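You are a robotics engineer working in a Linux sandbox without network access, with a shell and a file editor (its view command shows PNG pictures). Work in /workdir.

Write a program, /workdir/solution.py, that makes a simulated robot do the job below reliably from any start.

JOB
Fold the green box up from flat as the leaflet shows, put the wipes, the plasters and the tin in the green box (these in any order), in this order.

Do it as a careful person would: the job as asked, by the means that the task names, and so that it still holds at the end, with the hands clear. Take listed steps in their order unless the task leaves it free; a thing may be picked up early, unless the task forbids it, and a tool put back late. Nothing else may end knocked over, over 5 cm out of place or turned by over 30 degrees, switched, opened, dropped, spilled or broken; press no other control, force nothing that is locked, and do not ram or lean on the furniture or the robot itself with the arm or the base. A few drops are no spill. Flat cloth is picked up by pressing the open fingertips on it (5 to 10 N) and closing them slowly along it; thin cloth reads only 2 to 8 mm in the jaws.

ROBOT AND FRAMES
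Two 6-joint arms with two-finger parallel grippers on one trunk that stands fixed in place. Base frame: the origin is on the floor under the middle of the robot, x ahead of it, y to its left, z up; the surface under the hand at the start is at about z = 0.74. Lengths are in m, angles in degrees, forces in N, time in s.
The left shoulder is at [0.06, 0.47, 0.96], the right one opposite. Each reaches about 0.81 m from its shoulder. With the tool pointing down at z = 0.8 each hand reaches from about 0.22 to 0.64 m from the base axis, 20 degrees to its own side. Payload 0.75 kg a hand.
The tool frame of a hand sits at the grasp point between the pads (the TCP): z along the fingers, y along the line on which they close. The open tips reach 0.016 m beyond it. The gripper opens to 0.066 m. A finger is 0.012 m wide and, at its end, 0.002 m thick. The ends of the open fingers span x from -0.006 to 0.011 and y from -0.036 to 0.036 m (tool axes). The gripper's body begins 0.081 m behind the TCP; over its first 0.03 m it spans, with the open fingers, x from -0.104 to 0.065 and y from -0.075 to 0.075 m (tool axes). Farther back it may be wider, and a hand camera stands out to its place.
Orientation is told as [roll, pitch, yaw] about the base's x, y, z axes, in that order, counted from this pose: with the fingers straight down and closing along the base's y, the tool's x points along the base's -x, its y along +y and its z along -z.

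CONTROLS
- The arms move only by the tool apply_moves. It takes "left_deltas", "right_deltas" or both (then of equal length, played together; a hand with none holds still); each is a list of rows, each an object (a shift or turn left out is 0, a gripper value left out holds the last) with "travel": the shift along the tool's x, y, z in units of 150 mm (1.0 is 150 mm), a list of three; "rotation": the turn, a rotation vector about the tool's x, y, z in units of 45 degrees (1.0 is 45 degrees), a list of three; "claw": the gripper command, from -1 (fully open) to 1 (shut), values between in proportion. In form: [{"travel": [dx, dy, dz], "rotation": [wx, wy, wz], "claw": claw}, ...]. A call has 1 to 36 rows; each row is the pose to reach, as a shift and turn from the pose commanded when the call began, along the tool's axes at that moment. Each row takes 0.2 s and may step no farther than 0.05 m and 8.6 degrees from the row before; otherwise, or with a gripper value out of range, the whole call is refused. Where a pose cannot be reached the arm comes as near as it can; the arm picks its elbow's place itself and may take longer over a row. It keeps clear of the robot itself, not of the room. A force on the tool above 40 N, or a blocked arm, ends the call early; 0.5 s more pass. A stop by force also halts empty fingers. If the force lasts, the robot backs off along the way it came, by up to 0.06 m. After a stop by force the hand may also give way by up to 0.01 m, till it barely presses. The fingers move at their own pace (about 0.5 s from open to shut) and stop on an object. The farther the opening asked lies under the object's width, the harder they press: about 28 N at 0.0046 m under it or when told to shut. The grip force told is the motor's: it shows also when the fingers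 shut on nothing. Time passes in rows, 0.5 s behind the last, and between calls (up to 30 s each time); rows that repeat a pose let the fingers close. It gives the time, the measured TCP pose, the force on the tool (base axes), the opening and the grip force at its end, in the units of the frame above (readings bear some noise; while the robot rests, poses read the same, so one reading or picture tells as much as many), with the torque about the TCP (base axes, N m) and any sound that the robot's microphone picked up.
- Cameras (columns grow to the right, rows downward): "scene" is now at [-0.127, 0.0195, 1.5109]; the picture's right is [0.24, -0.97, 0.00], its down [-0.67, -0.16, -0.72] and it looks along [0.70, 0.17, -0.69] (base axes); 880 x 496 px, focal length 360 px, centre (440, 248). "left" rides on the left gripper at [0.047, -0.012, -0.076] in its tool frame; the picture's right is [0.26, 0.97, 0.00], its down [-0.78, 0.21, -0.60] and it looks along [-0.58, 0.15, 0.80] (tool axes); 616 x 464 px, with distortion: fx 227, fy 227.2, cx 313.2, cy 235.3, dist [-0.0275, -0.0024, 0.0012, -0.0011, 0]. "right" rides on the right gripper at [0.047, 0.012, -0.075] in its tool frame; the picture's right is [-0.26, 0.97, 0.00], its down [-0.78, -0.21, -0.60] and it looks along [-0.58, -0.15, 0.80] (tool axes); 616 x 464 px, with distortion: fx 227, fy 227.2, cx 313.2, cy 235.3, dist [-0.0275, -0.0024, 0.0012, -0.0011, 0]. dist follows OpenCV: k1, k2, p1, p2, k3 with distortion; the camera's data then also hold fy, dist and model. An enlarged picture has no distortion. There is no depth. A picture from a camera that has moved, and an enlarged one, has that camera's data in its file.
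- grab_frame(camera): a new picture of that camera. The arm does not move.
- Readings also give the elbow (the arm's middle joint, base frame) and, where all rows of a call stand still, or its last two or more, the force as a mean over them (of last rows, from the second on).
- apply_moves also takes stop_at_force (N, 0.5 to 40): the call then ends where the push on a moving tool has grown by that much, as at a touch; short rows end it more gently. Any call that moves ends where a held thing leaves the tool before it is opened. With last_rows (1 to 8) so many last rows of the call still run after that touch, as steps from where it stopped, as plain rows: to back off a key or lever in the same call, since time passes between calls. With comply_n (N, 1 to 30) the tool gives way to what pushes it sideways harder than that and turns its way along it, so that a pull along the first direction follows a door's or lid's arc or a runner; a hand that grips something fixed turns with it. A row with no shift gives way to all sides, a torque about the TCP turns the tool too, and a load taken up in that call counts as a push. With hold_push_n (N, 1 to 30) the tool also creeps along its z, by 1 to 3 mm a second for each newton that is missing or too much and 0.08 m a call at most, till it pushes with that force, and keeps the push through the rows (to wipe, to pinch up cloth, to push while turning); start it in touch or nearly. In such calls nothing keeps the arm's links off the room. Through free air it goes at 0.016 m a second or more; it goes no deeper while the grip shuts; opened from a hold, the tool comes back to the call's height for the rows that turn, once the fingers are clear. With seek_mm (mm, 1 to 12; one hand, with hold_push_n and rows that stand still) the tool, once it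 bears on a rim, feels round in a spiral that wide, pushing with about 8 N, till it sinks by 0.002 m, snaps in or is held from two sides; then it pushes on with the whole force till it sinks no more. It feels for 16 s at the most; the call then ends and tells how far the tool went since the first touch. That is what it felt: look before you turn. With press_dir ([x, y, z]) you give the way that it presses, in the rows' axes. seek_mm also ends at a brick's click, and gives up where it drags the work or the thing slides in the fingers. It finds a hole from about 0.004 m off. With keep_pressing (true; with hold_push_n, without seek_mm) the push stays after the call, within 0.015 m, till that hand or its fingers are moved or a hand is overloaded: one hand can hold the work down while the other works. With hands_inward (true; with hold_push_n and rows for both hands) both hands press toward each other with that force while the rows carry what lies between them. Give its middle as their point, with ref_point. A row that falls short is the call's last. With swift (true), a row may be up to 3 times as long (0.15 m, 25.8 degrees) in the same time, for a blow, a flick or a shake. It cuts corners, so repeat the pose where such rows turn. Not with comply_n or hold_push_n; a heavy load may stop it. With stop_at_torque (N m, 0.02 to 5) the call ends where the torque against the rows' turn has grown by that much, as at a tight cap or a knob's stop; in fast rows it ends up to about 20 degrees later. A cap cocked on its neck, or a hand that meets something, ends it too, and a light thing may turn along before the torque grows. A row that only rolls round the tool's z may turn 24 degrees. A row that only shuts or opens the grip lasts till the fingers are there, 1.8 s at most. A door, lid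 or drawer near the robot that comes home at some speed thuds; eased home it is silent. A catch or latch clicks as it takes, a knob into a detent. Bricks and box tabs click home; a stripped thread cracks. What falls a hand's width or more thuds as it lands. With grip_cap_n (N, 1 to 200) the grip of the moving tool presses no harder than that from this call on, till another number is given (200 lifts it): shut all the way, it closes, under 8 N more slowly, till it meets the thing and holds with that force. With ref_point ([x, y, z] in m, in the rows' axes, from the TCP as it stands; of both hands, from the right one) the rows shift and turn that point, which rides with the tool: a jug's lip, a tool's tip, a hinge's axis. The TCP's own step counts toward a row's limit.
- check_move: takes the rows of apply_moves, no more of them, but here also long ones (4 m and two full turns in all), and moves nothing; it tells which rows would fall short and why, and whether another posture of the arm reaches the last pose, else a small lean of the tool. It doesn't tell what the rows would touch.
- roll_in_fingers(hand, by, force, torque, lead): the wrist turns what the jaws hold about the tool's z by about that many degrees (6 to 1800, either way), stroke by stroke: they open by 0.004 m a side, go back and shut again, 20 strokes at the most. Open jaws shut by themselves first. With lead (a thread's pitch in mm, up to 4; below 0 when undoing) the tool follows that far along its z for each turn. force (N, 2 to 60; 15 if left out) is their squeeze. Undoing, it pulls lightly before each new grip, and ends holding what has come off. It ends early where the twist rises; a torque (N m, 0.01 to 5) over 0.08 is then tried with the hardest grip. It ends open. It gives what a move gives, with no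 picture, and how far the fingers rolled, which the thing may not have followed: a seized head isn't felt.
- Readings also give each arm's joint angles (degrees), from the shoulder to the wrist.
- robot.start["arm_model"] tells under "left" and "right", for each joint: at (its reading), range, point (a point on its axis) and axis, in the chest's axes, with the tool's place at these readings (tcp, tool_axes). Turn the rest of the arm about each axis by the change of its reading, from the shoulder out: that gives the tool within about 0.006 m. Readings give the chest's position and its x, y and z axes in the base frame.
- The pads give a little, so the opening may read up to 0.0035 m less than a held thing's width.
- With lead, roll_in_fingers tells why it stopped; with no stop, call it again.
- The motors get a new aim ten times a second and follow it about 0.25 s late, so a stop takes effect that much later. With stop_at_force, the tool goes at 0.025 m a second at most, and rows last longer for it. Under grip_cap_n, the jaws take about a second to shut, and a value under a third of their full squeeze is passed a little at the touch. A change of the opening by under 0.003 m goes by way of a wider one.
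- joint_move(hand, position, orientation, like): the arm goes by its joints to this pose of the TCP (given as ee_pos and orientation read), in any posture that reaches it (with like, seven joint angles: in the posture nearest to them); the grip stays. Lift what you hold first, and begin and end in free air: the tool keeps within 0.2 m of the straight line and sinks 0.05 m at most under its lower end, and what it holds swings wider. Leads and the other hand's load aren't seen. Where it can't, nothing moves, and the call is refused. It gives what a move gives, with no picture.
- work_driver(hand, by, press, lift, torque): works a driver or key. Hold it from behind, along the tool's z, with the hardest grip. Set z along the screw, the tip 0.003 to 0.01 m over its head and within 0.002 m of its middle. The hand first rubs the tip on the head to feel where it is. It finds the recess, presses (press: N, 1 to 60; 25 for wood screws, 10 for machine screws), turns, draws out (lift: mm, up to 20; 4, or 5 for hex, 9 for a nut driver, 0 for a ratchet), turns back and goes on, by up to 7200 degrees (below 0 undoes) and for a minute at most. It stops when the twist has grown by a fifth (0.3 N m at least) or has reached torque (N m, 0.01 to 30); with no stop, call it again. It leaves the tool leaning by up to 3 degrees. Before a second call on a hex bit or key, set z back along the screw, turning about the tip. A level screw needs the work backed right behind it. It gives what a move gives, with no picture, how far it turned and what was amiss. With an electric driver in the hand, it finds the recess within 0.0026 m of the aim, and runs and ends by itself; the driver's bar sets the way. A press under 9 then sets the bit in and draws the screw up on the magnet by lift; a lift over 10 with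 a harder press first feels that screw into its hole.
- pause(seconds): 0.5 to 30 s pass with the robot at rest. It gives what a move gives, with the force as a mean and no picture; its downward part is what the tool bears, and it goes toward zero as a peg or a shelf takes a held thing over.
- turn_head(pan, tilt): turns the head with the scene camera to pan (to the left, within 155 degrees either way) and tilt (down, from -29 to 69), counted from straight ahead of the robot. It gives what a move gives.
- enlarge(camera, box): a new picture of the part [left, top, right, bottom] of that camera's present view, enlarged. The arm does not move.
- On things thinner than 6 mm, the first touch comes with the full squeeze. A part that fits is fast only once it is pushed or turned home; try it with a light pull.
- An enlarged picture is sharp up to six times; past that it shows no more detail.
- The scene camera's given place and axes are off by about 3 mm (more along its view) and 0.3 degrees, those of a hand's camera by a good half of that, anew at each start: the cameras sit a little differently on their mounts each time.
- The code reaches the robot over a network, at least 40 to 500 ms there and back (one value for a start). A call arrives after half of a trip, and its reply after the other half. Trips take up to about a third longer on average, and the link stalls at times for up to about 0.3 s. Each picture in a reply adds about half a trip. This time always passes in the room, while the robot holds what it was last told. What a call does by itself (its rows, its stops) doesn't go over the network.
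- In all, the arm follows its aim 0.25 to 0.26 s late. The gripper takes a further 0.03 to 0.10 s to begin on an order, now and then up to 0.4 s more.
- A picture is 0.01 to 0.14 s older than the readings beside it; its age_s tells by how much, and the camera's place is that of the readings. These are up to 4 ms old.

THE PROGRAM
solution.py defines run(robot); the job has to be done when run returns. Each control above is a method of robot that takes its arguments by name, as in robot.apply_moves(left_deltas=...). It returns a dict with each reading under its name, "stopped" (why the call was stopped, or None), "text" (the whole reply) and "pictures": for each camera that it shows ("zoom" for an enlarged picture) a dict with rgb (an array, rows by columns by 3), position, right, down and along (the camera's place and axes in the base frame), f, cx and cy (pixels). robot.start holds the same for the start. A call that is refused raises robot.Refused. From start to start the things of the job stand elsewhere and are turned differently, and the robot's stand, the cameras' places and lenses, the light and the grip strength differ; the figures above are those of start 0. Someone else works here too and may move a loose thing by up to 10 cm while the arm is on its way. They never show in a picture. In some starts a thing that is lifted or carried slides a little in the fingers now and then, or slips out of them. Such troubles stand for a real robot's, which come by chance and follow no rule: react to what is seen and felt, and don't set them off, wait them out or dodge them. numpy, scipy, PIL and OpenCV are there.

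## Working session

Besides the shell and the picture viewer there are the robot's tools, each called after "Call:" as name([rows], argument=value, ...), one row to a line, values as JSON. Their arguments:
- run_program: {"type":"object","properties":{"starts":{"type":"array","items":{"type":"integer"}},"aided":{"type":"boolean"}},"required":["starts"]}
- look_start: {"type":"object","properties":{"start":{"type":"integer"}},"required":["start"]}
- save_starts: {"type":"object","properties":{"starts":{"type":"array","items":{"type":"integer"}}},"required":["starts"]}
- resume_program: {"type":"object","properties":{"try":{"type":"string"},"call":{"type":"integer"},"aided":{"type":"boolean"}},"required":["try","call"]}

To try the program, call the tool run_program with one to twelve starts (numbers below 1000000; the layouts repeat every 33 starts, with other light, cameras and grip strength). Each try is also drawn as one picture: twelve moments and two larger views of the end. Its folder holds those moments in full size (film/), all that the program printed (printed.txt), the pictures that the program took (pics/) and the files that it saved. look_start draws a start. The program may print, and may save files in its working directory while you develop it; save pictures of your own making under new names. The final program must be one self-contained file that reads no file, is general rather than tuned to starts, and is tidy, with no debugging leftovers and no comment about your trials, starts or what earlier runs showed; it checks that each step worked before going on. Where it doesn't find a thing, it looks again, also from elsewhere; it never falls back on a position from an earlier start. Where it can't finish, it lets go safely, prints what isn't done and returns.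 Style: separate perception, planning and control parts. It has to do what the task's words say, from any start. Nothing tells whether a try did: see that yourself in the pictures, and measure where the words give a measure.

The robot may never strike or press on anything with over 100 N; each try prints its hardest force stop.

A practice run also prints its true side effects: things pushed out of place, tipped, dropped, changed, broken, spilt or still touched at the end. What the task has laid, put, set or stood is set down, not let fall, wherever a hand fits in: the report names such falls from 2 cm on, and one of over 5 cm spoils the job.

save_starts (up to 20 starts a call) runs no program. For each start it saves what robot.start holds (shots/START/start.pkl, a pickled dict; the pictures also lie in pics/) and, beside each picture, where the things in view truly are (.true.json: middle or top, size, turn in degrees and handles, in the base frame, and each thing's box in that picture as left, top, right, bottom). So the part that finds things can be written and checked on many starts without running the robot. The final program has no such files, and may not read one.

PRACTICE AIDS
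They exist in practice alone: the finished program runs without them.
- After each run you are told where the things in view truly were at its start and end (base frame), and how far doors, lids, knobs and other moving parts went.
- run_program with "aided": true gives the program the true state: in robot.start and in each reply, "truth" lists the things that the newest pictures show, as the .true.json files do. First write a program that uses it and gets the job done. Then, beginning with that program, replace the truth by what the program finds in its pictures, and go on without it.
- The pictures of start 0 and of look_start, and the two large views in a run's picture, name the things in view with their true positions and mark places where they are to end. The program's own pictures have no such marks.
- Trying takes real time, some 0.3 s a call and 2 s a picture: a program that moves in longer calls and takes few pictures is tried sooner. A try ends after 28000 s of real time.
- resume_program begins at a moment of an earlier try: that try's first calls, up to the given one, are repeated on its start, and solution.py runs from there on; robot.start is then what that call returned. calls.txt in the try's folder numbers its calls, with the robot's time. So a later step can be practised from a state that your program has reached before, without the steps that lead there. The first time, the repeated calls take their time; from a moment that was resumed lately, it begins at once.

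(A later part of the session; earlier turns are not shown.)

```bash
cd /workdir; cat src/c_find.py src/e_plan.py
```

```text
CELL = 0.005
GRID = np.stack(np.meshgrid(np.arange(-0.1, 1.0, CELL), np.arange(-0.7, 0.9, CELL), [TABLE_Z], indexing="ij"), -1)[:, :, 0]
DECK_SHADOW = 0.2


def cell_of(P):
    return (P[..., :2] - GRID[0, 0, :2]) / CELL


def morph(mask, operation, radius):
    size = 2 * round(radius / CELL) + 1
    disc = cv2.getStructuringElement(cv2.MORPH_ELLIPSE, (size, size))
    return cv2.morphologyEx(mask.astype(np.uint8), operation, disc) > 0


def distance_to(mask):
    """Distance of each cell from the mask, negative inside it."""
    outside, inside = (cv2.distanceTransform(m.astype(np.uint8), cv2.DIST_L2, 5) for m in (~mask, mask))
    return np.clip((outside - inside) * CELL, -1, 1)


def from_above(pic):
    """The picture laid onto the table's plane, and which cells it shows."""
    return pic.sample(pic.project(GRID)), pic.shows(GRID) & (GRID[..., 0] > DECK_SHADOW)


def silhouette(box, pic):
    """The cells of the table's plane that the box covers in the picture."""
    mask = np.zeros(GRID.shape[:2], np.uint8)
    for name, panel in PANELS.items():
        ray = box.point(name, panel["corners"]) - pic.p
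        cells = cell_of(pic.p + ray * (TABLE_Z - pic.p[2]) / ray[:, 2:])
        cv2.fillConvexPoly(mask, np.round(cells[:, ::-1] * 16).astype(np.int32), 1, shift=4)
    return morph(mask, cv2.MORPH_CLOSE, CELL)


def search_box(box, pic, turns, within):
    """The place (x, y, yaw) near the box's own where its shape best covers the green in the picture."""
    colour, shown = from_above(pic)
    green = np.where(is_card(colour), 1.0, np.where(is_robot(colour), 0.0, -1.0)) * shown
    half = round(0.26 / CELL)
    green = np.pad(green, half).astype(np.float32)
    i, j = np.round(cell_of(box.p)).astype(int)
    near, found = np.linalg.norm(GRID - box.p, axis=-1) < within, []
    for yaw in box.yaw + turns:
        shape = silhouette(box.moved([*GRID[i, j, :2], yaw]), pic)
        template = np.pad(2.0 * shape - morph(shape, cv2.MORPH_DILATE, 0.015), half)
        template = template[i:i + 2 * half + 1, j:j + 2 * half + 1].astype(np.float32)
        score = np.where(near, cv2.matchTemplate(green, template, cv2.TM_CCORR), -np.inf)
        found.append((score.max(), *GRID.reshape(-1, 3)[score.argmax(), :2], yaw))
    return np.array(max(found)[1:])


def agreement(box, pics, tolerance=3):
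    confirmed, denied = evidence(box, pics, tolerance)
    return confirmed.sum() - denied.sum()


def refold(box, pics, part):
    """The box with the crease angles of one wall, ear or end flap that agree best with the pictures."""
    def best(shapes):
        return max((box.folded(**shape) for shape in shapes), key=lambda shape: agreement(shape, pics, 6))

    if part not in ("L", "R"):
        return best({part: angle} for angle in range(-4, 112, 4))
    outer, strip, inner = (part + panel for panel in "oti")
    bends = {0, 180, round(box.angle[strip] + box.angle[inner])}
    box = best({outer: angle, strip: bend / 2, inner: bend / 2} for angle in range(-2, 95, 4) for bend in bends)
    return best({strip: bend / 2, inner: bend / 2} for bend in range(0, 185, 6))


class Sighting:
    """A belief fitted to pictures, with how well they bear it out."""

    def __init__(self, prior, pics, reaches):
        self.belief = prior.fitted(pics, reaches)
        self.box = self.belief.box
        confirmed, denied = evidence(self.box, pics)
        self.score = confirmed.sum() - denied.sum()
        self.doubt = (denied.sum() + 10) / (confirmed.sum() + 1)
        wrong = [name for name, yes, no in zip(HINGES, confirmed[1:], denied[1:]) if no > 3 + 0.4 * yes]
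        self.wrong = {name[0] if name[-1] in "oti" else name for name in wrong}


def sight_box(prior, pics, changed=(), reaches=(16, 10, 6, 4, 3)):
    """Fits the belief to the pictures, and tries other angles for parts that have changed or do not fit."""
    best = Sighting(prior, pics, reaches)
    parts = set(changed) | best.wrong
    for _ in range(2):
        box, start = best.box, prior.copy()
        for part in sorted(parts, key=lambda name: (name not in ("F", "B"), name)):
            box = refold(box, pics, part)
        angles = {name: box.angle[name] for name in HINGES if abs(box.angle[name] - best.box.angle[name]) > 3}
        if not angles:
            break
        if prior.C[0, 0] > 0.003 ** 2:
            start.x[:3] = best.box.state[:3]
        start.expect(5, **angles)
        trial = Sighting(start, pics, reaches[-4:])
        if trial.score <= best.score + 2:
            break
        best, prior, parts = trial, start, trial.wrong
    return best


class TableMap:
    """Distances on the table's plane: to low things, to tall things, and to the end of the free table top."""

    def __init__(self, pic, box):
        colour, shown = from_above(pic)
        light, covered = colour.mean(-1), morph(silhouette(box, pic), cv2.MORPH_DILATE, 0.015)
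        tint = np.ptp(colour, axis=-1) / (light + 0.05)
        pale = shown & (tint < 0.2) & ~is_robot(colour)
        contrast = np.abs(light - cv2.GaussianBlur(light, (0, 0), 1.2)) / (light + 0.01)
        plain = morph(pale & (contrast < 0.025) | covered, cv2.MORPH_OPEN, 0.03)
        labels = cv2.connectedComponents(plain.astype(np.uint8), connectivity=4)[1]
        table = labels == labels[tuple(np.round(cell_of(box.p)).astype(int))]
        table = morph(table, cv2.MORPH_DILATE, 0.01) & (pale | covered)
        red, green, blue = np.moveaxis(colour, -1, 0)
        coloured = shown & ~is_robot(colour) & ((red > 1.2 * green) | (blue > 1.3 * red) | (tint > 0.7))
        low = morph(morph(coloured & ~covered, cv2.MORPH_CLOSE, 0.01), cv2.MORPH_OPEN, 0.01)
        printed = morph((pale | shown & is_card(colour)) & ~table & ~low, cv2.MORPH_CLOSE, 0.01)
        patches = cv2.connectedComponents(morph(printed, cv2.MORPH_OPEN, 0.03).astype(np.uint8))[1]
        inner = np.where(morph(patches > 0, cv2.MORPH_ERODE, 0.02), patches, 0)
        marks = np.bincount(inner.ravel(), ((contrast > 0.06) & (light > 0.55)).ravel(), patches.max() + 1)
        tall = (patches > 0) & (marks[patches] * CELL ** 2 > 0.003)
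        self.to_low, self.to_tall, self.to_rim = distance_to(low), distance_to(tall), distance_to(~table)


# ---------------------------------------------------------------------------------------------
# PLANNING
# ---------------------------------------------------------------------------------------------

INNER, BETWEEN = -1, 0
WALL_BEND, EAR_BEND, TIPPING = 155, 155, 100
PUSH_OVER = ((-6, 86, -10, 66), (-32, 76, -18, 66), (-38, 69, -26, 66), (-38, 68, -28, 46))
ROLL_IN = tuple((x, z, roll, (2.5 - x) / np.cos(roll * RAD)) for x, z, roll in (
    (-39, 60, -26), (-37, 49, -20), (-33, 40, -14), (-35, 28, -6), (-34, 18, 0), (-27, 14, 0), (-20, 15, 0),
    (-14, 17, 0), (-9, 19, 0)))


def above(pose, distance):
    p, R = pose[:2]
    return p - R[:, 2] * distance, R


class Section:
    """The upright plane across a crease of the base: x outward from the crease and z up, in millimetres."""

    def __init__(self, box, side):
        outward = SIGN[side] * (Y if side in "FB" else X)
        self.origin = box.point("base", outward * [HALF_LENGTH, HALF_WIDTH, 0] * MM)
        self.outward = box.R @ outward
        self.axis, self.upright = np.cross(self.outward, Z), tool_axes(-Z, self.outward)

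    def measure(self, point):
        return (point - self.origin) @ self.outward / MM, (point[2] - self.origin[2]) / MM

    def hold(self, finger, x, z, roll, width):
        """The waypoint with this fingertip at (x, z); a positive roll lifts the outer finger."""
        lean = rot(self.axis, roll)
        offset = self.outward * x + Z * z - finger * lean @ self.outward * width / 2
        return self.origin + offset * MM, lean @ self.upright, width * MM

    def path(self, finger, *keys):
        """Waypoints from key to key, each (x, z, roll, width)."""
        way = []
        for a, b in zip(np.array(keys), np.array(keys[1:])):
            x, z, roll, width = np.abs(b - a)
            count = int(max(1, width // 4, np.ceil(roll / 5), np.ceil(np.hypot(x, z) / 5)))
            way += [self.hold(finger, *key) for key in np.linspace(a, b, count + 1)[1:]]
        return way


def press_pose(box, x):
    """Both open fingertips on the flat card, x along the box."""
    return box.point("base", [x * MM, 0, CARD / 2]), box.R @ R_DOWN


def bend_pose(box, wall, angle):
    return Section(box, wall).hold(BETWEEN, *polar(46, angle), np.clip(angle - 90, -15, 38), 0)[:2]


def ear_pose(box, ear, angle):
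    box, sx, sy = box.folded(**{ear: angle}), SIGN[ear[0]], SIGN[ear[1]]
    R = box.frames[ear][1]
    return box.point(ear, np.array([134 * sx, 96 * sy, 0]) * MM), tool_axes(-sy * R[:, 1], R[:, 2])


def wall_grasp(box, wall, x=0, height=32, pitch=0):
    """A hold on a long wall, with the hand's camera toward the side that the hand leans to."""
    R, sy = box.frames[wall][1], SIGN[wall]
    axes = tool_axes(R @ [np.sin(pitch * RAD), -sy * np.cos(pitch * RAD), 0], R[:, 2])
    axes = axes @ HALF_TURN if axes[:, 0] @ R[:, 0] * pitch > 0 else axes
    return box.point(wall, np.array([x, sy * (HALF_WIDTH + height), 0]) * MM), axes


def tipped(box, end, angle, points):
    """Points of the box when it is tipped onto one end, and the turn that takes them there."""
    crease, lean = Section(box, end).origin, rot(box.R[:, 1] * SIGN[end], angle)
    return crease + (points - crease) @ lean.T + Z * 2 * MM * min(1, angle / 20), lean


def tip_pose(box, end, wall, angle):
    p, R = wall_grasp(box, wall, 20 * SIGN[end], 22, 40 * SIGN[end])
    p, lean = tipped(box, end, angle, p)
    return p, lean @ R


def anchor_pose(box, end, lean, x, z, roll=0):
    """Both fingertips side by side over one end, with the hand leaning outward and its camera looking in."""
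    section = Section(box, end)
    R = rot(box.R[:, 0], roll) @ rot(section.axis, -lean) @ tool_axes(-Z, section.axis)
    return section.origin + (section.outward * x + Z * z) * MM, R


def behind_flap(box, end):
    """The key from which the back of the inner finger pushes a raised end flap over."""
    x, z = Section(box, end).measure(box.point(end + "i", X * SIGN[end] * 0.2012))
    return x + 28, z, -10, 66


def other(side):
    return {"L": "R", "R": "L", "F": "B", "B": "F"}[side]


class Way:
    """One way to do a step: the hand's key poses for a given box, the first of them in free air.

    support: points that have to lie on the table; swept: points of the box that swing through the air.
    """

    def __init__(self, hand, keys, flip=False, support=(), swept=(), **options):
        self.hand, self.options, self.support, self.swept = hand, options, np.array(support), np.array(swept)
        self.points = np.array([key[0] for key in keys])
        self.axes = np.array([key[1] for key in keys]) @ (HALF_TURN if flip else np.eye(3))

    def start(self, box):
        return box.R @ self.points[0] + box.p * [1, 1, 0], box.R @ self.axes[0]


def either_way(hand, keys, **options):
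    return [Way(hand, keys, flip, **options) for flip in (False, True)]


def lift_ways(box, wall):
    section = Section(box, wall)
    keys = [section.hold(INNER, -3, z, roll, 66) for z, roll in ((70, 0), (0, -2.5), (0, 20), (0, 45))]
    return [either_way("left", keys, support=[section.origin + section.outward * 0.06])]


def bend_ways(box, wall):
    keys = [bend_pose(box, wall, angle) for angle in (box.angle[wall], 90, 128, WALL_BEND)]
    return [either_way("left", [above(keys[0], 0.06)] + keys)]


def ear_ways(box, ear):
    keys = [ear_pose(box, ear, angle) for angle in np.linspace(box.angle[ear], EAR_BEND, 5)]
    return [either_way("left", [above(keys[0], 0.07)] + keys)]


def tip_ways(box, end):
    far = other(end)
    outline = np.concatenate([box.point(name, PANELS[name]["corners"]) for name in (far + "i", far + "F", far + "B")])
    angles = np.linspace(0, TIPPING, 5)
    swept = np.concatenate([tipped(box, end, angle, outline)[0] for angle in angles])
    support = [box.point("base", X * SIGN[end] * 0.15)]
    ways = []
    for wall in "FB":
        keys = [tip_pose(box, end, wall, angle) for angle in angles]
        ways.append(Way("left", [above(keys[0], 0.08)] + keys, support=support, swept=swept, wall=wall))
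    return [ways]


def tuck_ways(box, end):
    section, (x, z, roll, width) = Section(box, end), behind_flap(box, end)
    keys = [(x, max(z + 45, 110), roll, width), (x, z, roll, width), *PUSH_OVER[::2], *ROLL_IN[2::3]]
    anchors = [Way("right", [anchor_pose(box, other(end), lean, x, z) for x, z in ((15, 105), (0, 38))], lean=lean)
               for lean in (15, 22, 30)]
    return [either_way("left", [section.hold(INNER, *key) for key in keys]), anchors]


def carry_ways(box):
    """Ways to move the box: by a wall that stands, else by pressing on the card, which cannot turn it."""
    walls = [wall for wall in "FB" if box.angle[wall] > 65]
    grasps = [(wall_grasp(box, wall, height=36), dict(wall=wall)) for wall in walls]
    presses = [(press_pose(box, x), dict(x=x)) for x in (0, -65, 65, -190, 190)]
    return [way for pose, options in grasps or presses for way in either_way("left", [above(pose, 0.07), pose], **options)]


class Step:
    """One fold: its kind, the part that it works on, and the crease angles that it should leave."""

    def __init__(self, kind, part, result):
        self.kind, self.part, self.result = kind, part, result

    def ways(self, box):
        """For each hand that takes part, its possible ways, with the box at the origin."""
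        build = {"pinch": lift_ways, "raise": lift_ways, "bend": bend_ways, "ear": ear_ways, "tip": tip_ways,
                 "tuck": tuck_ways}[self.kind]
        return build(box.moved([0, 0, 0]), self.part)


def is_locked(box, end):
    return box.angle[end + "o"] > 80 and box.angle[end + "t"] + box.angle[end + "i"] > 165


def folds_to_do(box):
    """The folds still missing, in the leaflet's order; those within one group may come in any order."""
    angle, groups = box.angle, []
    begun = any(angle[ear] > 40 for ear in EARS)
    for wall in sorted("FB", key=lambda name: -angle[name]):
        stages = (("pinch", 28, min(angle[wall] + 17, 33)), ("raise", 48, 57), ("bend", 60 if begun else 73, 81))
        groups += [[Step(kind, wall, {wall: result})] for kind, done, result in stages if angle[wall] < done]
    ends = [end for end in "LR" if not is_locked(box, end)]
    groups.append([Step("ear", ear, {ear: 76}) for ear in EARS if ear[0] in ends and angle[ear] < 62])
    groups.append([Step("tip", end, {end + "o": 42}) for end in ends if angle[end + "o"] < 27])
    away = box.R[:, 0] @ (box.p - SHOULDER["right"])
    for end in sorted(ends, key=lambda name: -SIGN[name] * away):
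        result = {end + part: 90 for part in ("o", "t", "i", "F", "B")}
        groups.append([Step("tuck", end, dict(result, F=88, B=88))])
    return [group for group in groups if group]


HAND_PARTS = np.array([(-93, 0, -131, 42), (57, -12, -99, 22), (0, 40, -86, 55), (0, -40, -86, 55), (0, 0, -169, 61),
                       (0, 36, -16, 30), (0, -36, -16, 30)]) * MM
LINK_RADIUS = 0.04
JOINT_LOW, JOINT_HIGH = np.array([[-175, -104, 2, -175, 6, -175], [175, 70, 178, 175, 126, 175]])
JOINT_WORTH = np.array([3, 3, 3, 3, 2, 5]) * MM
DECK_FRONT, LOW_TOP, TALL_TOP = 0.157, 0.785, 1.02
ENOUGH, WANTED = 0.010, 0.022


def gap(across, up):
    """Distance from a block, given the distances beyond its side and beyond its top."""
    return np.hypot(np.maximum(across, 0), np.maximum(up, 0)) + np.minimum(np.maximum(across, up), 0)


def read_map(field, P):
    cells = np.clip(np.round(cell_of(P)).astype(int), 0, np.array(field.shape) - 1)
    return field[cells[..., 0], cells[..., 1]]


def at_spots(spots, points):
    """Points given for a box at the origin, for the box at each spot (x, y, yaw); also the spots' turns."""
    turns = Rotation.from_rotvec(spots[:, 2:] * Z, degrees=True).as_matrix()
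    return points @ turns.transpose(0, 2, 1) + spots[:, None] * [1, 1, 0], turns


class Planner:
    """Rates poses and places for the box by their margin: the least room to any limit, in metres."""

    def __init__(self, rig, table):
        self.rig, self.table = rig, table

    def clearance(self, P):
        x, y, z = np.moveaxis(P, -1, 0)
        deck = gap(x - DECK_FRONT, np.abs(z - 0.796) - 0.026)
        posts = gap(np.hypot(x - 0.06, np.abs(y) - 0.47) - 0.087, np.abs(z - 0.853) - 0.033)
        low, tall = gap(read_map(self.table.to_low, P), z - LOW_TOP), gap(read_map(self.table.to_tall, P), z - TALL_TOP)
        return np.minimum(np.minimum(deck, posts), np.minimum(low, tall))

    def pose_margin(self, hand, p, R, fingers=True):
        """Margin of a run of poses (the last array axis but the poses' own), and points on the arm's links."""
        q, spare, wrist, elbow = self.rig.belief.as_read(hand, p - R @ TIP, R)
        joints = (np.minimum(q - JOINT_LOW, JOINT_HIGH - q) * JOINT_WORTH).min(-1)
        parts = HAND_PARTS if fingers else HAND_PARTS[:-2]
        room = self.clearance(p[..., None, :] + parts[:, :3] @ np.swapaxes(R, -1, -2)) - parts[:, 3]
        links = elbow[..., None, :] + (wrist - elbow)[..., None, :] * np.linspace(0, 1, 5)[:, None]
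        margin = np.minimum.reduce([spare, joints, room.min(-1) + 0.01, self.clearance(links).min(-1) - LINK_RADIUS])
        smooth = (np.abs(np.diff(q, axis=-2)) < 100).all((-1, -2))
        return np.where(smooth, margin.min(-1), -1), links

    def is_clear(self, hand, path):
        """Whether a way through these joint angles keeps the hand as free as its two ends do, or free."""
        p, R = (np.array(part) for part in zip(*(chain(hand, q)[:2] for q in path)))
        parts = (p + R @ TIP)[:, None] + HAND_PARTS[:, :3] @ R.transpose(0, 2, 1)
        room = (self.clearance(parts) - HAND_PARTS[:, 3]).min(1)
        return room.min() > min(room[0], room[-1], 0.01) - 0.008

    def way_margin(self, way, spots):
        p, turns = at_spots(spots, way.points)
        margin, links = self.pose_margin(way.hand, p, turns[:, None] @ way.axes)
        if len(way.support):
            margin = np.minimum(margin, read_map(self.table.to_rim, at_spots(spots, way.support)[0]).min(1))
        if len(way.swept):
            near = np.flatnonzero(margin > -0.02)
            swept = at_spots(spots[near], way.swept)[0].reshape(len(near), 5, len(way.swept) // 5, 1, 3)
            apart = np.linalg.norm(swept - links[near, 1:, None], axis=-1).min((1, 2, 3), initial=1) - LINK_RADIUS
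            margin[near] = np.minimum.reduce([margin[near], apart, self.clearance(swept).min((1, 2, 3), initial=1)])
        return margin

    def step_margin(self, step, box, spots):
        return np.min([np.max([self.way_margin(way, spots) for way in ways], 0) for ways in step.ways(box)], 0)

    def best_ways(self, step, box):
        """The best way for each hand with the box where it is, and their least margin."""
        def rating(way):
            return min(self.way_margin(way, box.state[None, :3])[0], 0.04)

        ways = [max(ways, key=rating) for ways in step.ways(box)]
        return ways, min(map(rating, ways))

    def room(self, box, spots):
        """Margin of the box itself at each spot."""
        box = box.moved([0, 0, 0])
        outline = at_spots(spots, box.place(EDGE_PANEL, EDGE_POINT)[::5])[0]
        base = at_spots(spots, box.point("base", PANELS["base"]["corners"] * 0.8))[0]
        free = np.minimum(self.clearance(outline), outline[..., 0] - 0.07).min(1)
        return np.minimum(free, read_map(self.table.to_rim, base).min(1) + 0.015)

    def routes(self, box):
        """A grid of spots around the box with, for each way to carry it, the cost and the trail to each spot."""
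        axes = [np.arange(value - np.ceil(max(value - low, 0) / step) * step, max(high, value + step / 2), step)
                for value, low, high, step in ((box.p[0], 0.25, 0.52, 0.015), (box.p[1], -0.1, 0.52, 0.015))]
        spots = np.stack(np.meshgrid(*axes, box.yaw + np.arange(0, 360, 15), indexing="ij"), -1)
        index, spots = np.arange(spots[..., 0].size).reshape(spots.shape[:3]), spots.reshape(-1, 3)
        here, room = np.abs(spots - box.state[:3]).sum(1).argmin(), self.room(box, spots)
        padded = np.pad(index, ((1, 1), (1, 1), (0, 0)), constant_values=-1)
        hops = np.array(np.meshgrid(*[(-1, 0, 1)] * 3)).reshape(3, -1).T
        there = np.array([np.roll(padded, hop, (0, 1, 2))[1:-1, 1:-1].ravel() for hop in hops])
        length = np.linalg.norm(hops, axis=1)[:, None] * 0.015 * (1 + 1000 * np.maximum(0, 0.015 - room))
        usable = np.flatnonzero(room > min(room[here], 0) - 0.015)
        routes = []
        for way in carry_ways(box.moved([0, 0, 0])):
            turning, held = "wall" in way.options, np.zeros(len(spots), bool)
            tried = usable if turning else usable[spots[usable, 2] == box.yaw]
            margin = self.way_margin(way, spots[tried])
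            held[tried] = margin > np.clip(margin[tried == here][0] - 0.001, -0.005, ENOUGH)
            linked = (there >= 0) & held & held[there] & (length > 0)
            graph = csr_matrix((length[linked], (there[linked], np.nonzero(linked)[1])), (len(spots),) * 2)
            cost, trail = dijkstra(graph, indices=here, return_predecessors=True)
            routes.append((cost + abs(way.options.get("x", 0)) * MM / 2 if held[here] else cost + np.inf, trail, way))
        return spots, routes

    def relocation(self, box, steps):
        """Where to take the box so that as many of the steps as possible fit: way, spots to pass, margin."""
        spots, routes = self.routes(box)
        costs = np.array([cost for cost, _, _ in routes])
        chosen, shape, least = np.flatnonzero(np.isfinite(costs.min(0))), box, None
        if not len(chosen):
            return None, [], -1
        for step in steps:
            after = shape.folded(**step.result)
            margin = np.minimum(self.step_margin(step, shape, spots[chosen]),
                                np.minimum(self.room(shape, spots[chosen]), self.room(after, spots[chosen])) + 0.005)
            if least is None:
                fits, least = margin >= min(WANTED, margin.max() - 0.002), margin
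            elif not (fits := margin >= WANTED).any():
                break
            chosen, least, shape = chosen[fits], np.minimum(least, margin)[fits], after
        best = (np.minimum(least, 0.04) * 20 - costs.min(0)[chosen]).argmax()
        _, trail, way = routes[costs[:, chosen[best]].argmin()]
        path = [chosen[best]]
        while trail[path[0]] >= 0:
            path.insert(0, trail[path[0]])
        path = np.c_[spots[path, :2], np.unwrap(spots[path, 2], period=360)]
        path[1:-1] = (path[:-2] + path[1:-1] + path[2:]) / 3
        return way, path, least[best]

    def view_pose(self, hand, point, roll=0, spin=0):
        """A pose from which the hand's camera looks at the point, or None."""
        heading = np.degrees(np.arctan2(*(point - SHOULDER[hand])[1::-1]))
        for lean in (-5, 5, -15, 15, 25, 35):
            R = rot(Z, heading) @ rot(X, roll) @ rot(Y, -lean) @ rot(Z, spin) @ R_DOWN
            eye, ray = R @ [0.043, 0, -0.092], R @ [-0.5, 0, 0.87]
            p = point - eye + ray * (TABLE_Z + 0.135 + eye[2] - point[2]) / ray[2]
            if self.pose_margin(hand, p[None], R[None])[0] > WANTED:
                return p, R
        return None
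```

```bash
cd /workdir; cat src/g_ctl.py
```

```text
# ---------------------------------------------------------------------------------------------
# CONTROL
# ---------------------------------------------------------------------------------------------

TRAVEL_Z = TABLE_Z + 0.115
PARK = {"left": (np.array([0.27, 0.50, 1.06]), R_DOWN), "right": (np.array([0.30, -0.45, 1.05]), R_DOWN)}


class Interrupted(Exception):
    """A motion ended early or could not be made."""


class SagModel:
    """Learns how far the soft joints rest from their aims: an offset, a load term and friction."""

    def __init__(self, hand):
        self.hand, self.slack = hand, np.zeros(6)
        self.weights = np.r_[np.zeros(6), 0, 0.13, 0.14, 0.45, 0.3, 0, np.ones(6)]
        self.C = np.diag(np.r_[[0.15] * 6, 0, 0.03, 0.05, 0.2, 0.2, 0, [0.25] * 6] ** 2)

    def loads(self, q):
        """Gravity torques, friction bands and the fingertips' Jacobian (millimetres and degrees)."""
        p, R, axes, points = chain(self.hand, q)
        masses = ((points[1:3].mean(0), 0.8, 1), (points[2:4].mean(0), 0.9, 2), (p - 0.125 * R[:, 2], 1.0, 5))
        torque = sum(9.8 * mass * (np.cross(centre - points, -Z) * axes).sum(1) * (np.arange(6) <= last)
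                     for centre, mass, last in masses)
        band = np.array([0.13, 0.13 + 0.08 * abs(torque[1]), 0.4, 0.2, 0.22, 0.17])
        return torque, band, np.r_[np.cross(axes, p + R @ TIP - points).T * RAD / MM, axes.T]

    def aim(self, q, push):
        """The aim that brings the joints to q; push tells which way each of them is moving."""
        torque, band, _ = self.loads(q)
        offset, load, friction = self.weights.reshape(3, 6)
        return q - offset - load * torque + friction * band * push

    def advance(self, before, after):
        self.slack = np.clip(self.slack + (after - before) / self.loads(after)[1], -1, 1)

    def learn(self, aim, p, R):
        torque, band, J = self.loads(aim)
        p0, R0 = chain(self.hand, aim)[:2]
        H = np.c_[J, J * torque, -J * band * self.slack]
        miss = np.r_[(p + R @ TIP - p0 - R0 @ TIP) / MM, rotvec(R @ R0.T)] - H @ self.weights
        if np.linalg.norm(miss[:3]) < 15:
            self.C[:6, :6] += np.diag([0.06, 0.05, 0.05, 0.06, 0.06, 0.06]) ** 2
            K = self.C @ H.T @ np.linalg.inv(H @ self.C @ H.T + np.diag([0.7, 0.7, 0.8, 0.4, 0.4, 0.4]) ** 2)
            self.weights, self.C = self.weights + K @ miss, self.C - K @ H @ self.C


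class Arm:
    """Moves one hand through true poses; a waypoint is (position, axes) with or without an opening."""

    def __init__(self, rig, hand):
        self.rig, self.hand, self.sag = rig, hand, SagModel(hand)
        self.wanted = self.aim = None
        self.push, self.opening = np.zeros(6), FULL_OPEN

    def told(self, name):
        return self.rig.readings[f"{self.hand}_{name}"]

    @property
    def reading(self):
        return np.array(self.told("ee_pos")), rpy(*self.told("orientation")), np.delete(self.told("joint angles"), 2)

    @property
    def width(self):
        return self.told("gripper_width")

    def true_pose(self, reading):
        p, R = self.rig.belief.true_tool(self.hand, reading)[:2]
        return p + R @ TIP, R

    @property
    def pose(self):
        return self.true_pose(self.reading)

    @property
    def goal(self):
        return self.true_pose((*chain(self.hand, self.wanted)[:2], self.wanted))

    def joints(self, p, R):
        q, spare = self.rig.belief.as_read(self.hand, p - R @ TIP, R)[:2]
        if spare < 0.001 or (q < JOINT_LOW - [0, 0, 0, 0, 4, 0]).any() or (q > JOINT_HIGH).any():
            raise Interrupted("out of reach")
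        return q

    def rest_here(self):
        self.aim = self.reading[:2]
        self.wanted = posture(self.hand, *self.aim)[0]

    def take_over(self):
        """Makes the robot's commanded pose a known one."""
        self.rest_here()
        try:
            self.rig.call("joint_move", hand=self.hand, position=self.told("ee_pos"),
                          orientation=self.told("orientation"), like=self.told("joint angles"))
        except Interrupted:
            pass

    def follow(self, way, step=0.025, loaded=False, bearing=False, **options):
        """Goes along straight pieces, with the jaws whichever way round is nearer.

        loaded: the hand touches something; bearing: it presses down.
        """
        rows, (p0, R0) = [], self.goal
        for p, R, *opening in way:
            R = R if R[:, 1] @ R0[:, 1] > 0 else R @ HALF_TURN
            w = rotvec(R0.T @ R)
            count = int(max(1, np.ceil(np.linalg.norm(p - p0) / step), np.ceil(np.linalg.norm(w) / 6)))
            rows += [(self.joints(p0 + (p - p0) * t, R0 @ turn(w * t)), opening[0] if opening else None)
                     for t in np.arange(1, count + 1) / count]
            p0, R0 = p, R
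        self.play(rows, loaded or bearing, bearing, options)

    def go(self, *waypoint, **options):
        self.follow([waypoint], **options)

    def rise(self, height, **options):
        p, R = self.goal
        self.go(p + Z * height, R, **options)

    def back_off(self, distance, **options):
        self.go(*above(self.goal, distance), **options)

    def swing_path(self, p, R, floor):
        """Joint angles on the way to a pose: all joints turn evenly, but the fingertips stay above the floor."""
        last, path = self.joints(p, R), []
        for q in np.linspace(self.wanted, last, 2 + int(np.abs(last - self.wanted).max() / 2))[1:]:
            place, axes = self.true_pose((*chain(self.hand, q)[:2], q))
            path.append(self.joints(place + Z * (floor - place[2]), axes) if place[2] < floor - MM else q)
        return path

    def swing(self, path, opening=None, step=0.035, loaded=False):
        rows, (p0, R0) = [], chain(self.hand, self.wanted)[:2]
        for q, following in zip(path, path[1:]):
            p, R = chain(self.hand, following)[:2]
            if np.linalg.norm(p - p0) > step or np.linalg.norm(rotvec(R0.T @ R)) > 7:
                rows.append((q, opening))
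                p0, R0 = chain(self.hand, q)[:2]
        self.play(rows + [(path[-1], opening)], loaded, False, {})

    def settle(self):
        for _ in range(2):
            if np.linalg.norm(self.pose[0] - self.goal[0]) > MM:
                self.go(*self.goal)

    def play(self, rows, loaded, bearing, options):
        last, aims = posture(self.hand, *self.reading[:2])[0], []
        if np.abs(np.diff([self.wanted] + [q for q, _ in rows], axis=0)).max() > 90:
            raise Interrupted("the wrist would have to wind round")
        for q, opening in rows:
            self.push, last = np.clip(self.push + (q - last) / 0.1, -1, 1), q
            if bearing:
                lift = self.sag.loads(q)[2][2]
                self.push = np.where(np.abs(lift) > 2, -np.sign(lift), self.push)
            if opening is not None and (abs(opening - self.opening) > 0.0031 or opening in (0, FULL_OPEN)):
                self.opening = opening
            aims.append((self.sag.aim(q, self.push), self.opening))
        done = 0
        while done < len(aims):
            done += self.send(aims[done:done + 36], options)
        self.wanted = last
        if not loaded:
            self.sag.learn(aims[-1][0], *self.reading[:2])

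    def send(self, aims, options):
        """Plays up to 36 aims and returns how many of them are done."""
        (p0, R0), rows, before = self.aim, [], posture(self.hand, *self.aim)[0]
        for q, opening in aims:
            p, R = chain(self.hand, q)[:2]
            rows.append({"travel": list(R0.T @ (p - p0) / 0.15), "rotation": list(rotvec(R0.T @ R) / 45),
                         "claw": claw(opening)})
            self.sag.advance(before, q)
            before = q
        reply = self.rig.call("apply_moves", **{self.hand + "_deltas": rows}, **options)
        self.aim = p, R
        if reply["stopped"]:
            self.rest_here()
            if "left the tool" not in reply["stopped"]:
                raise Interrupted(reply["stopped"])
            row = re.search(r"row (\d+)", reply["stopped"])
            return max(1, int(row.group(1)) - 1) if row else len(aims)
        if any("reach" in key for key in reply):
            self.take_over()
            raise Interrupted("a pose was not reached")
        return len(aims)

    def grip(self, opening, force=200):
        """Opens or shuts the jaws with the arm at rest; returns their width."""
        self.opening = opening
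        if self.rig.call("apply_moves", **{self.hand + "_deltas": [{"claw": claw(opening)}]}, grip_cap_n=force)["stopped"]:
            self.aim = self.reading[:2]
        return self.width


def claw(opening):
    return float(np.clip(1 - 2 * opening / FULL_OPEN, -1, 1))


class Rig:
    """The robot with its latest readings, its two arms and the belief about where things are."""

    def __init__(self, robot):
        self.robot, self.readings, self.belief = robot, robot.start, Belief()
        self.arms = {hand: Arm(self, hand) for hand in SHOULDER}
        self.clicks, self.overview = 0, None

    def call(self, name, **arguments):
        try:
            reply = getattr(self.robot, name)(**arguments)
        except self.robot.Refused as refusal:
            raise Interrupted(f"{name} was refused: {refusal}") from None
        if "left_ee_pos" in reply:
            self.readings = reply
        self.clicks += "click" in str(reply.get("heard"))
        return reply

    def picture(self, camera):
        data = self.call("grab_frame", camera=camera)["pictures"][camera]
        pic = Picture(data, camera, self.arms[camera].reading if camera in self.arms else None)
        self.belief.locate(pic)
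        if camera == "scene":
            self.overview = pic
        return pic

    def close_up(self, point, half=80):
        """An enlarged picture from the scene camera around a point."""
        rows, columns = self.overview.colour.shape[:2]
        halves = np.array([half * columns / rows, half])
        middle = np.clip(self.overview.project(point), halves, [columns, rows] - halves)
        frame = [int(value) for value in np.r_[middle - halves, middle + halves]]
        pic = Picture(self.call("enlarge", camera="scene", box=frame)["pictures"]["zoom"], "scene")
        self.belief.locate(pic)
        return pic


def keep_jaws(way):
    return [waypoint[:2] for waypoint in way]


def jaws_late(way):
    """The jaws answer sooner than the arm, so each opening is ordered one row later."""
    return [way[0][:2]] + [(*pose[:2], earlier[2]) for pose, earlier in zip(way[1:] + way[-1:], way)]


def take_card(arm, pose, opening, force=200):
    """Comes down over an upright panel and shuts the jaws on it."""
    arm.go(*above(pose, 0.05), opening)
    arm.go(*pose)
    arm.settle()
    if not 0.0007 < arm.grip(0, force) < 0.008:
        raise Interrupted("no card between the fingers")


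def pinch_wall(arm, box, wall):
    """Pinches a lying wall between its crease and its edge, and rolls the hand so that the edge comes up."""
    inset, press, force, top = (3, 8, 20, 42) if box.angle[wall] < 10 else (5, 5, 12, 45)
    section, z = Section(box, wall), 1.4 - press

    def hold(height, roll, width):
        return section.hold(INNER, -inset, height, roll, width)

    arm.follow([hold(40, -2.5, 66), hold(6, -2.5, 66)])
    arm.settle()
    arm.go(*hold(z, -2.5, 66), bearing=True, step=0.005)
    arm.go(*hold(z, -2.5, 60)[:2], 0.045, bearing=True, grip_cap_n=force)
    width = max(arm.width / MM, 56)
    arm.follow(keep_jaws(hold(z, roll, width) for roll in np.linspace(-2.5, top, 15)[1:]), bearing=True)
    arm.follow([hold(5, top, width)[:2], hold(8, top, 66), hold(8, top, 66)], loaded=True)
    arm.follow([hold(25, 20, 66), hold(70, 0, 66)])


def raise_wall(arm, box, wall):
    """With one fingertip on the base, shuts the jaws under a slanting wall so that it stands up."""
    section, z = Section(box, wall), -1.6
    arm.follow([section.hold(INNER, -8, height, 0, 66) for height in (40, 6)])
    arm.settle()
    arm.go(*section.hold(INNER, -8, z, 1, 66), bearing=True, step=0.005)
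    arm.follow(section.path(INNER, (-8, z, 1, 66), (-8, z, 5, 30), (-8, z, 30, 8)), bearing=True, grip_cap_n=20)
    arm.follow(section.path(INNER, (-8, z, 30, 8), (-8, 4, 30, 8), (-8, 7, 0, 48)), loaded=True)
    arm.rise(0.085)


def bend_wall(arm, box, wall):
    """Bends a wall far inward, so that it springs back to nearly upright."""
    take_card(arm, bend_pose(box, wall, box.angle[wall]), 0.036, 12)
    for start, stop in ((box.angle[wall], 128), (128, WALL_BEND), (WALL_BEND, 91)):
        arm.follow([bend_pose(box, wall, angle) for angle in np.linspace(start, stop, 12)[1:]], loaded=True)
    arm.grip(0.04)
    arm.back_off(0.06)


def fold_ear(arm, box, ear):
    """Turns an ear far inward by rolling the wrist, and lets it go where it rests."""
    take_card(arm, ear_pose(box, ear, box.angle[ear]), 0.024)
    for start, stop in ((box.angle[ear], EAR_BEND), (EAR_BEND, 84)):
        angles = np.linspace(start, stop, 2 + int(abs(stop - start) / 5.8))[1:]
        arm.follow([ear_pose(box, ear, angle) for angle in angles], loaded=True)
    arm.grip(0.024)
    arm.rise(0.08)


def tip_box(arm, box, end, wall):
    """Stands the box on one end and lays it back, so that the table creases that end's flap."""
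    take_card(arm, tip_pose(box, end, wall, 0), 0.03)
    arc = [tip_pose(box, end, wall, angle) for angle in np.linspace(0, TIPPING, 22)]
    try:
        arm.follow(arc[1:], loaded=True)
    finally:
        reached = np.argmin([np.linalg.norm(p - arm.goal[0]) for p, _ in arc])
        arm.follow(arc[reached::-1], loaded=True)
    arm.grip(0.03)
    arm.back_off(0.09)


def slide_box(arm, box, path, wall):
    """Slides the box along the path by one of its walls."""
    take_card(arm, wall_grasp(box, wall, height=36), 0.03)
    arm.follow([wall_grasp(box.moved(spot), wall, height=36) for spot in path[1:]], loaded=True, step=0.012)
    arm.grip(0.03)
    arm.back_off(0.08)


def drag_box(arm, box, path, x):
    """Drags the lying card along the path under both fingertips."""
    arm.go(*above(press_pose(box, x), 0.005), FULL_OPEN)
    arm.settle()
    arm.follow([above(press_pose(box.moved(spot), x), -0.0035) for spot in path], bearing=True, step=0.008)
    arm.rise(0.08)


def press_ears(arm, box, end, lean):
    """Presses on the sloping tops of two ears and closes along them, which draws both long walls upright."""
    marks = [box.point(end + wall, np.array([139 * SIGN[end], 109 * SIGN[wall], 0]) * MM) for wall in "FB"]
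    x, z = Section(box, end).measure(np.mean(marks, 0))
    width = np.clip(np.linalg.norm(marks[0] - marks[1]) + 0.003, 0.05, FULL_OPEN)
    arm.go(*anchor_pose(box, end, lean, x, z + 9), width)
    arm.settle()
    count = int((width - 0.031) / 0.005)
    for height, opening in np.linspace((z + 2, width), (40, 0.031), count + 1):
        arm.go(*anchor_pose(box, end, lean, x, height), opening, bearing=True)


def level_ears(arm, box):
    """Presses on further, and harder on the ear of the wall that leans out more."""
    p, R = arm.goal
    roll = np.clip(1.2 * (box.angle["B"] - box.angle["F"]), -6, 6)
    arm.go(p - Z * 0.002, rot(box.R[:, 0], roll) @ R, arm.opening - 0.004, bearing=True)


def press_end(arm, box, end, lean):
    """Holds the box down by the top of a locked end."""
    arm.go(*anchor_pose(box, end, lean, -3.5, 68), 0.05)
    arm.settle()
    arm.go(*anchor_pose(box, end, lean, -3.5, 52), bearing=True, step=0.004)


def roll_flap(arm, box, end):
    """Pushes a raised flap over the ears, turns its inner wall down and squeezes the tabs into their slots."""
    section, first = Section(box, end), behind_flap(box, end)
    arm.go(*section.hold(INNER, first[0], first[1] + 45, *first[2:]))
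    arm.go(*section.hold(INNER, *first))
    arm.follow(section.path(INNER, first, PUSH_OVER[0]), loaded=True)
    arm.follow(section.path(INNER, *PUSH_OVER[:3]), loaded=True)
    arm.follow(jaws_late(section.path(INNER, *PUSH_OVER[2:])), loaded=True)
    keys, clicks = PUSH_OVER[-1:] + ROLL_IN, arm.rig.clicks
    for pair in zip(keys, keys[1:]):
        arm.follow(section.path(INNER, *pair), loaded=True, grip_cap_n=30)
    arm.grip(0, 30)
    locked = arm.rig.clicks > clicks
    if locked:
        arm.grip(0.03)
    else:
        arm.follow(section.path(INNER, *keys[:0:-1], *PUSH_OVER[:0:-1]), loaded=True)
    arm.go(*section.hold(BETWEEN, 0, 125, 0, 0)[:2])
    return locked


FOLDS = {"pinch": pinch_wall, "raise": raise_wall, "bend": bend_wall, "ear": fold_ear, "tip": tip_box}
```

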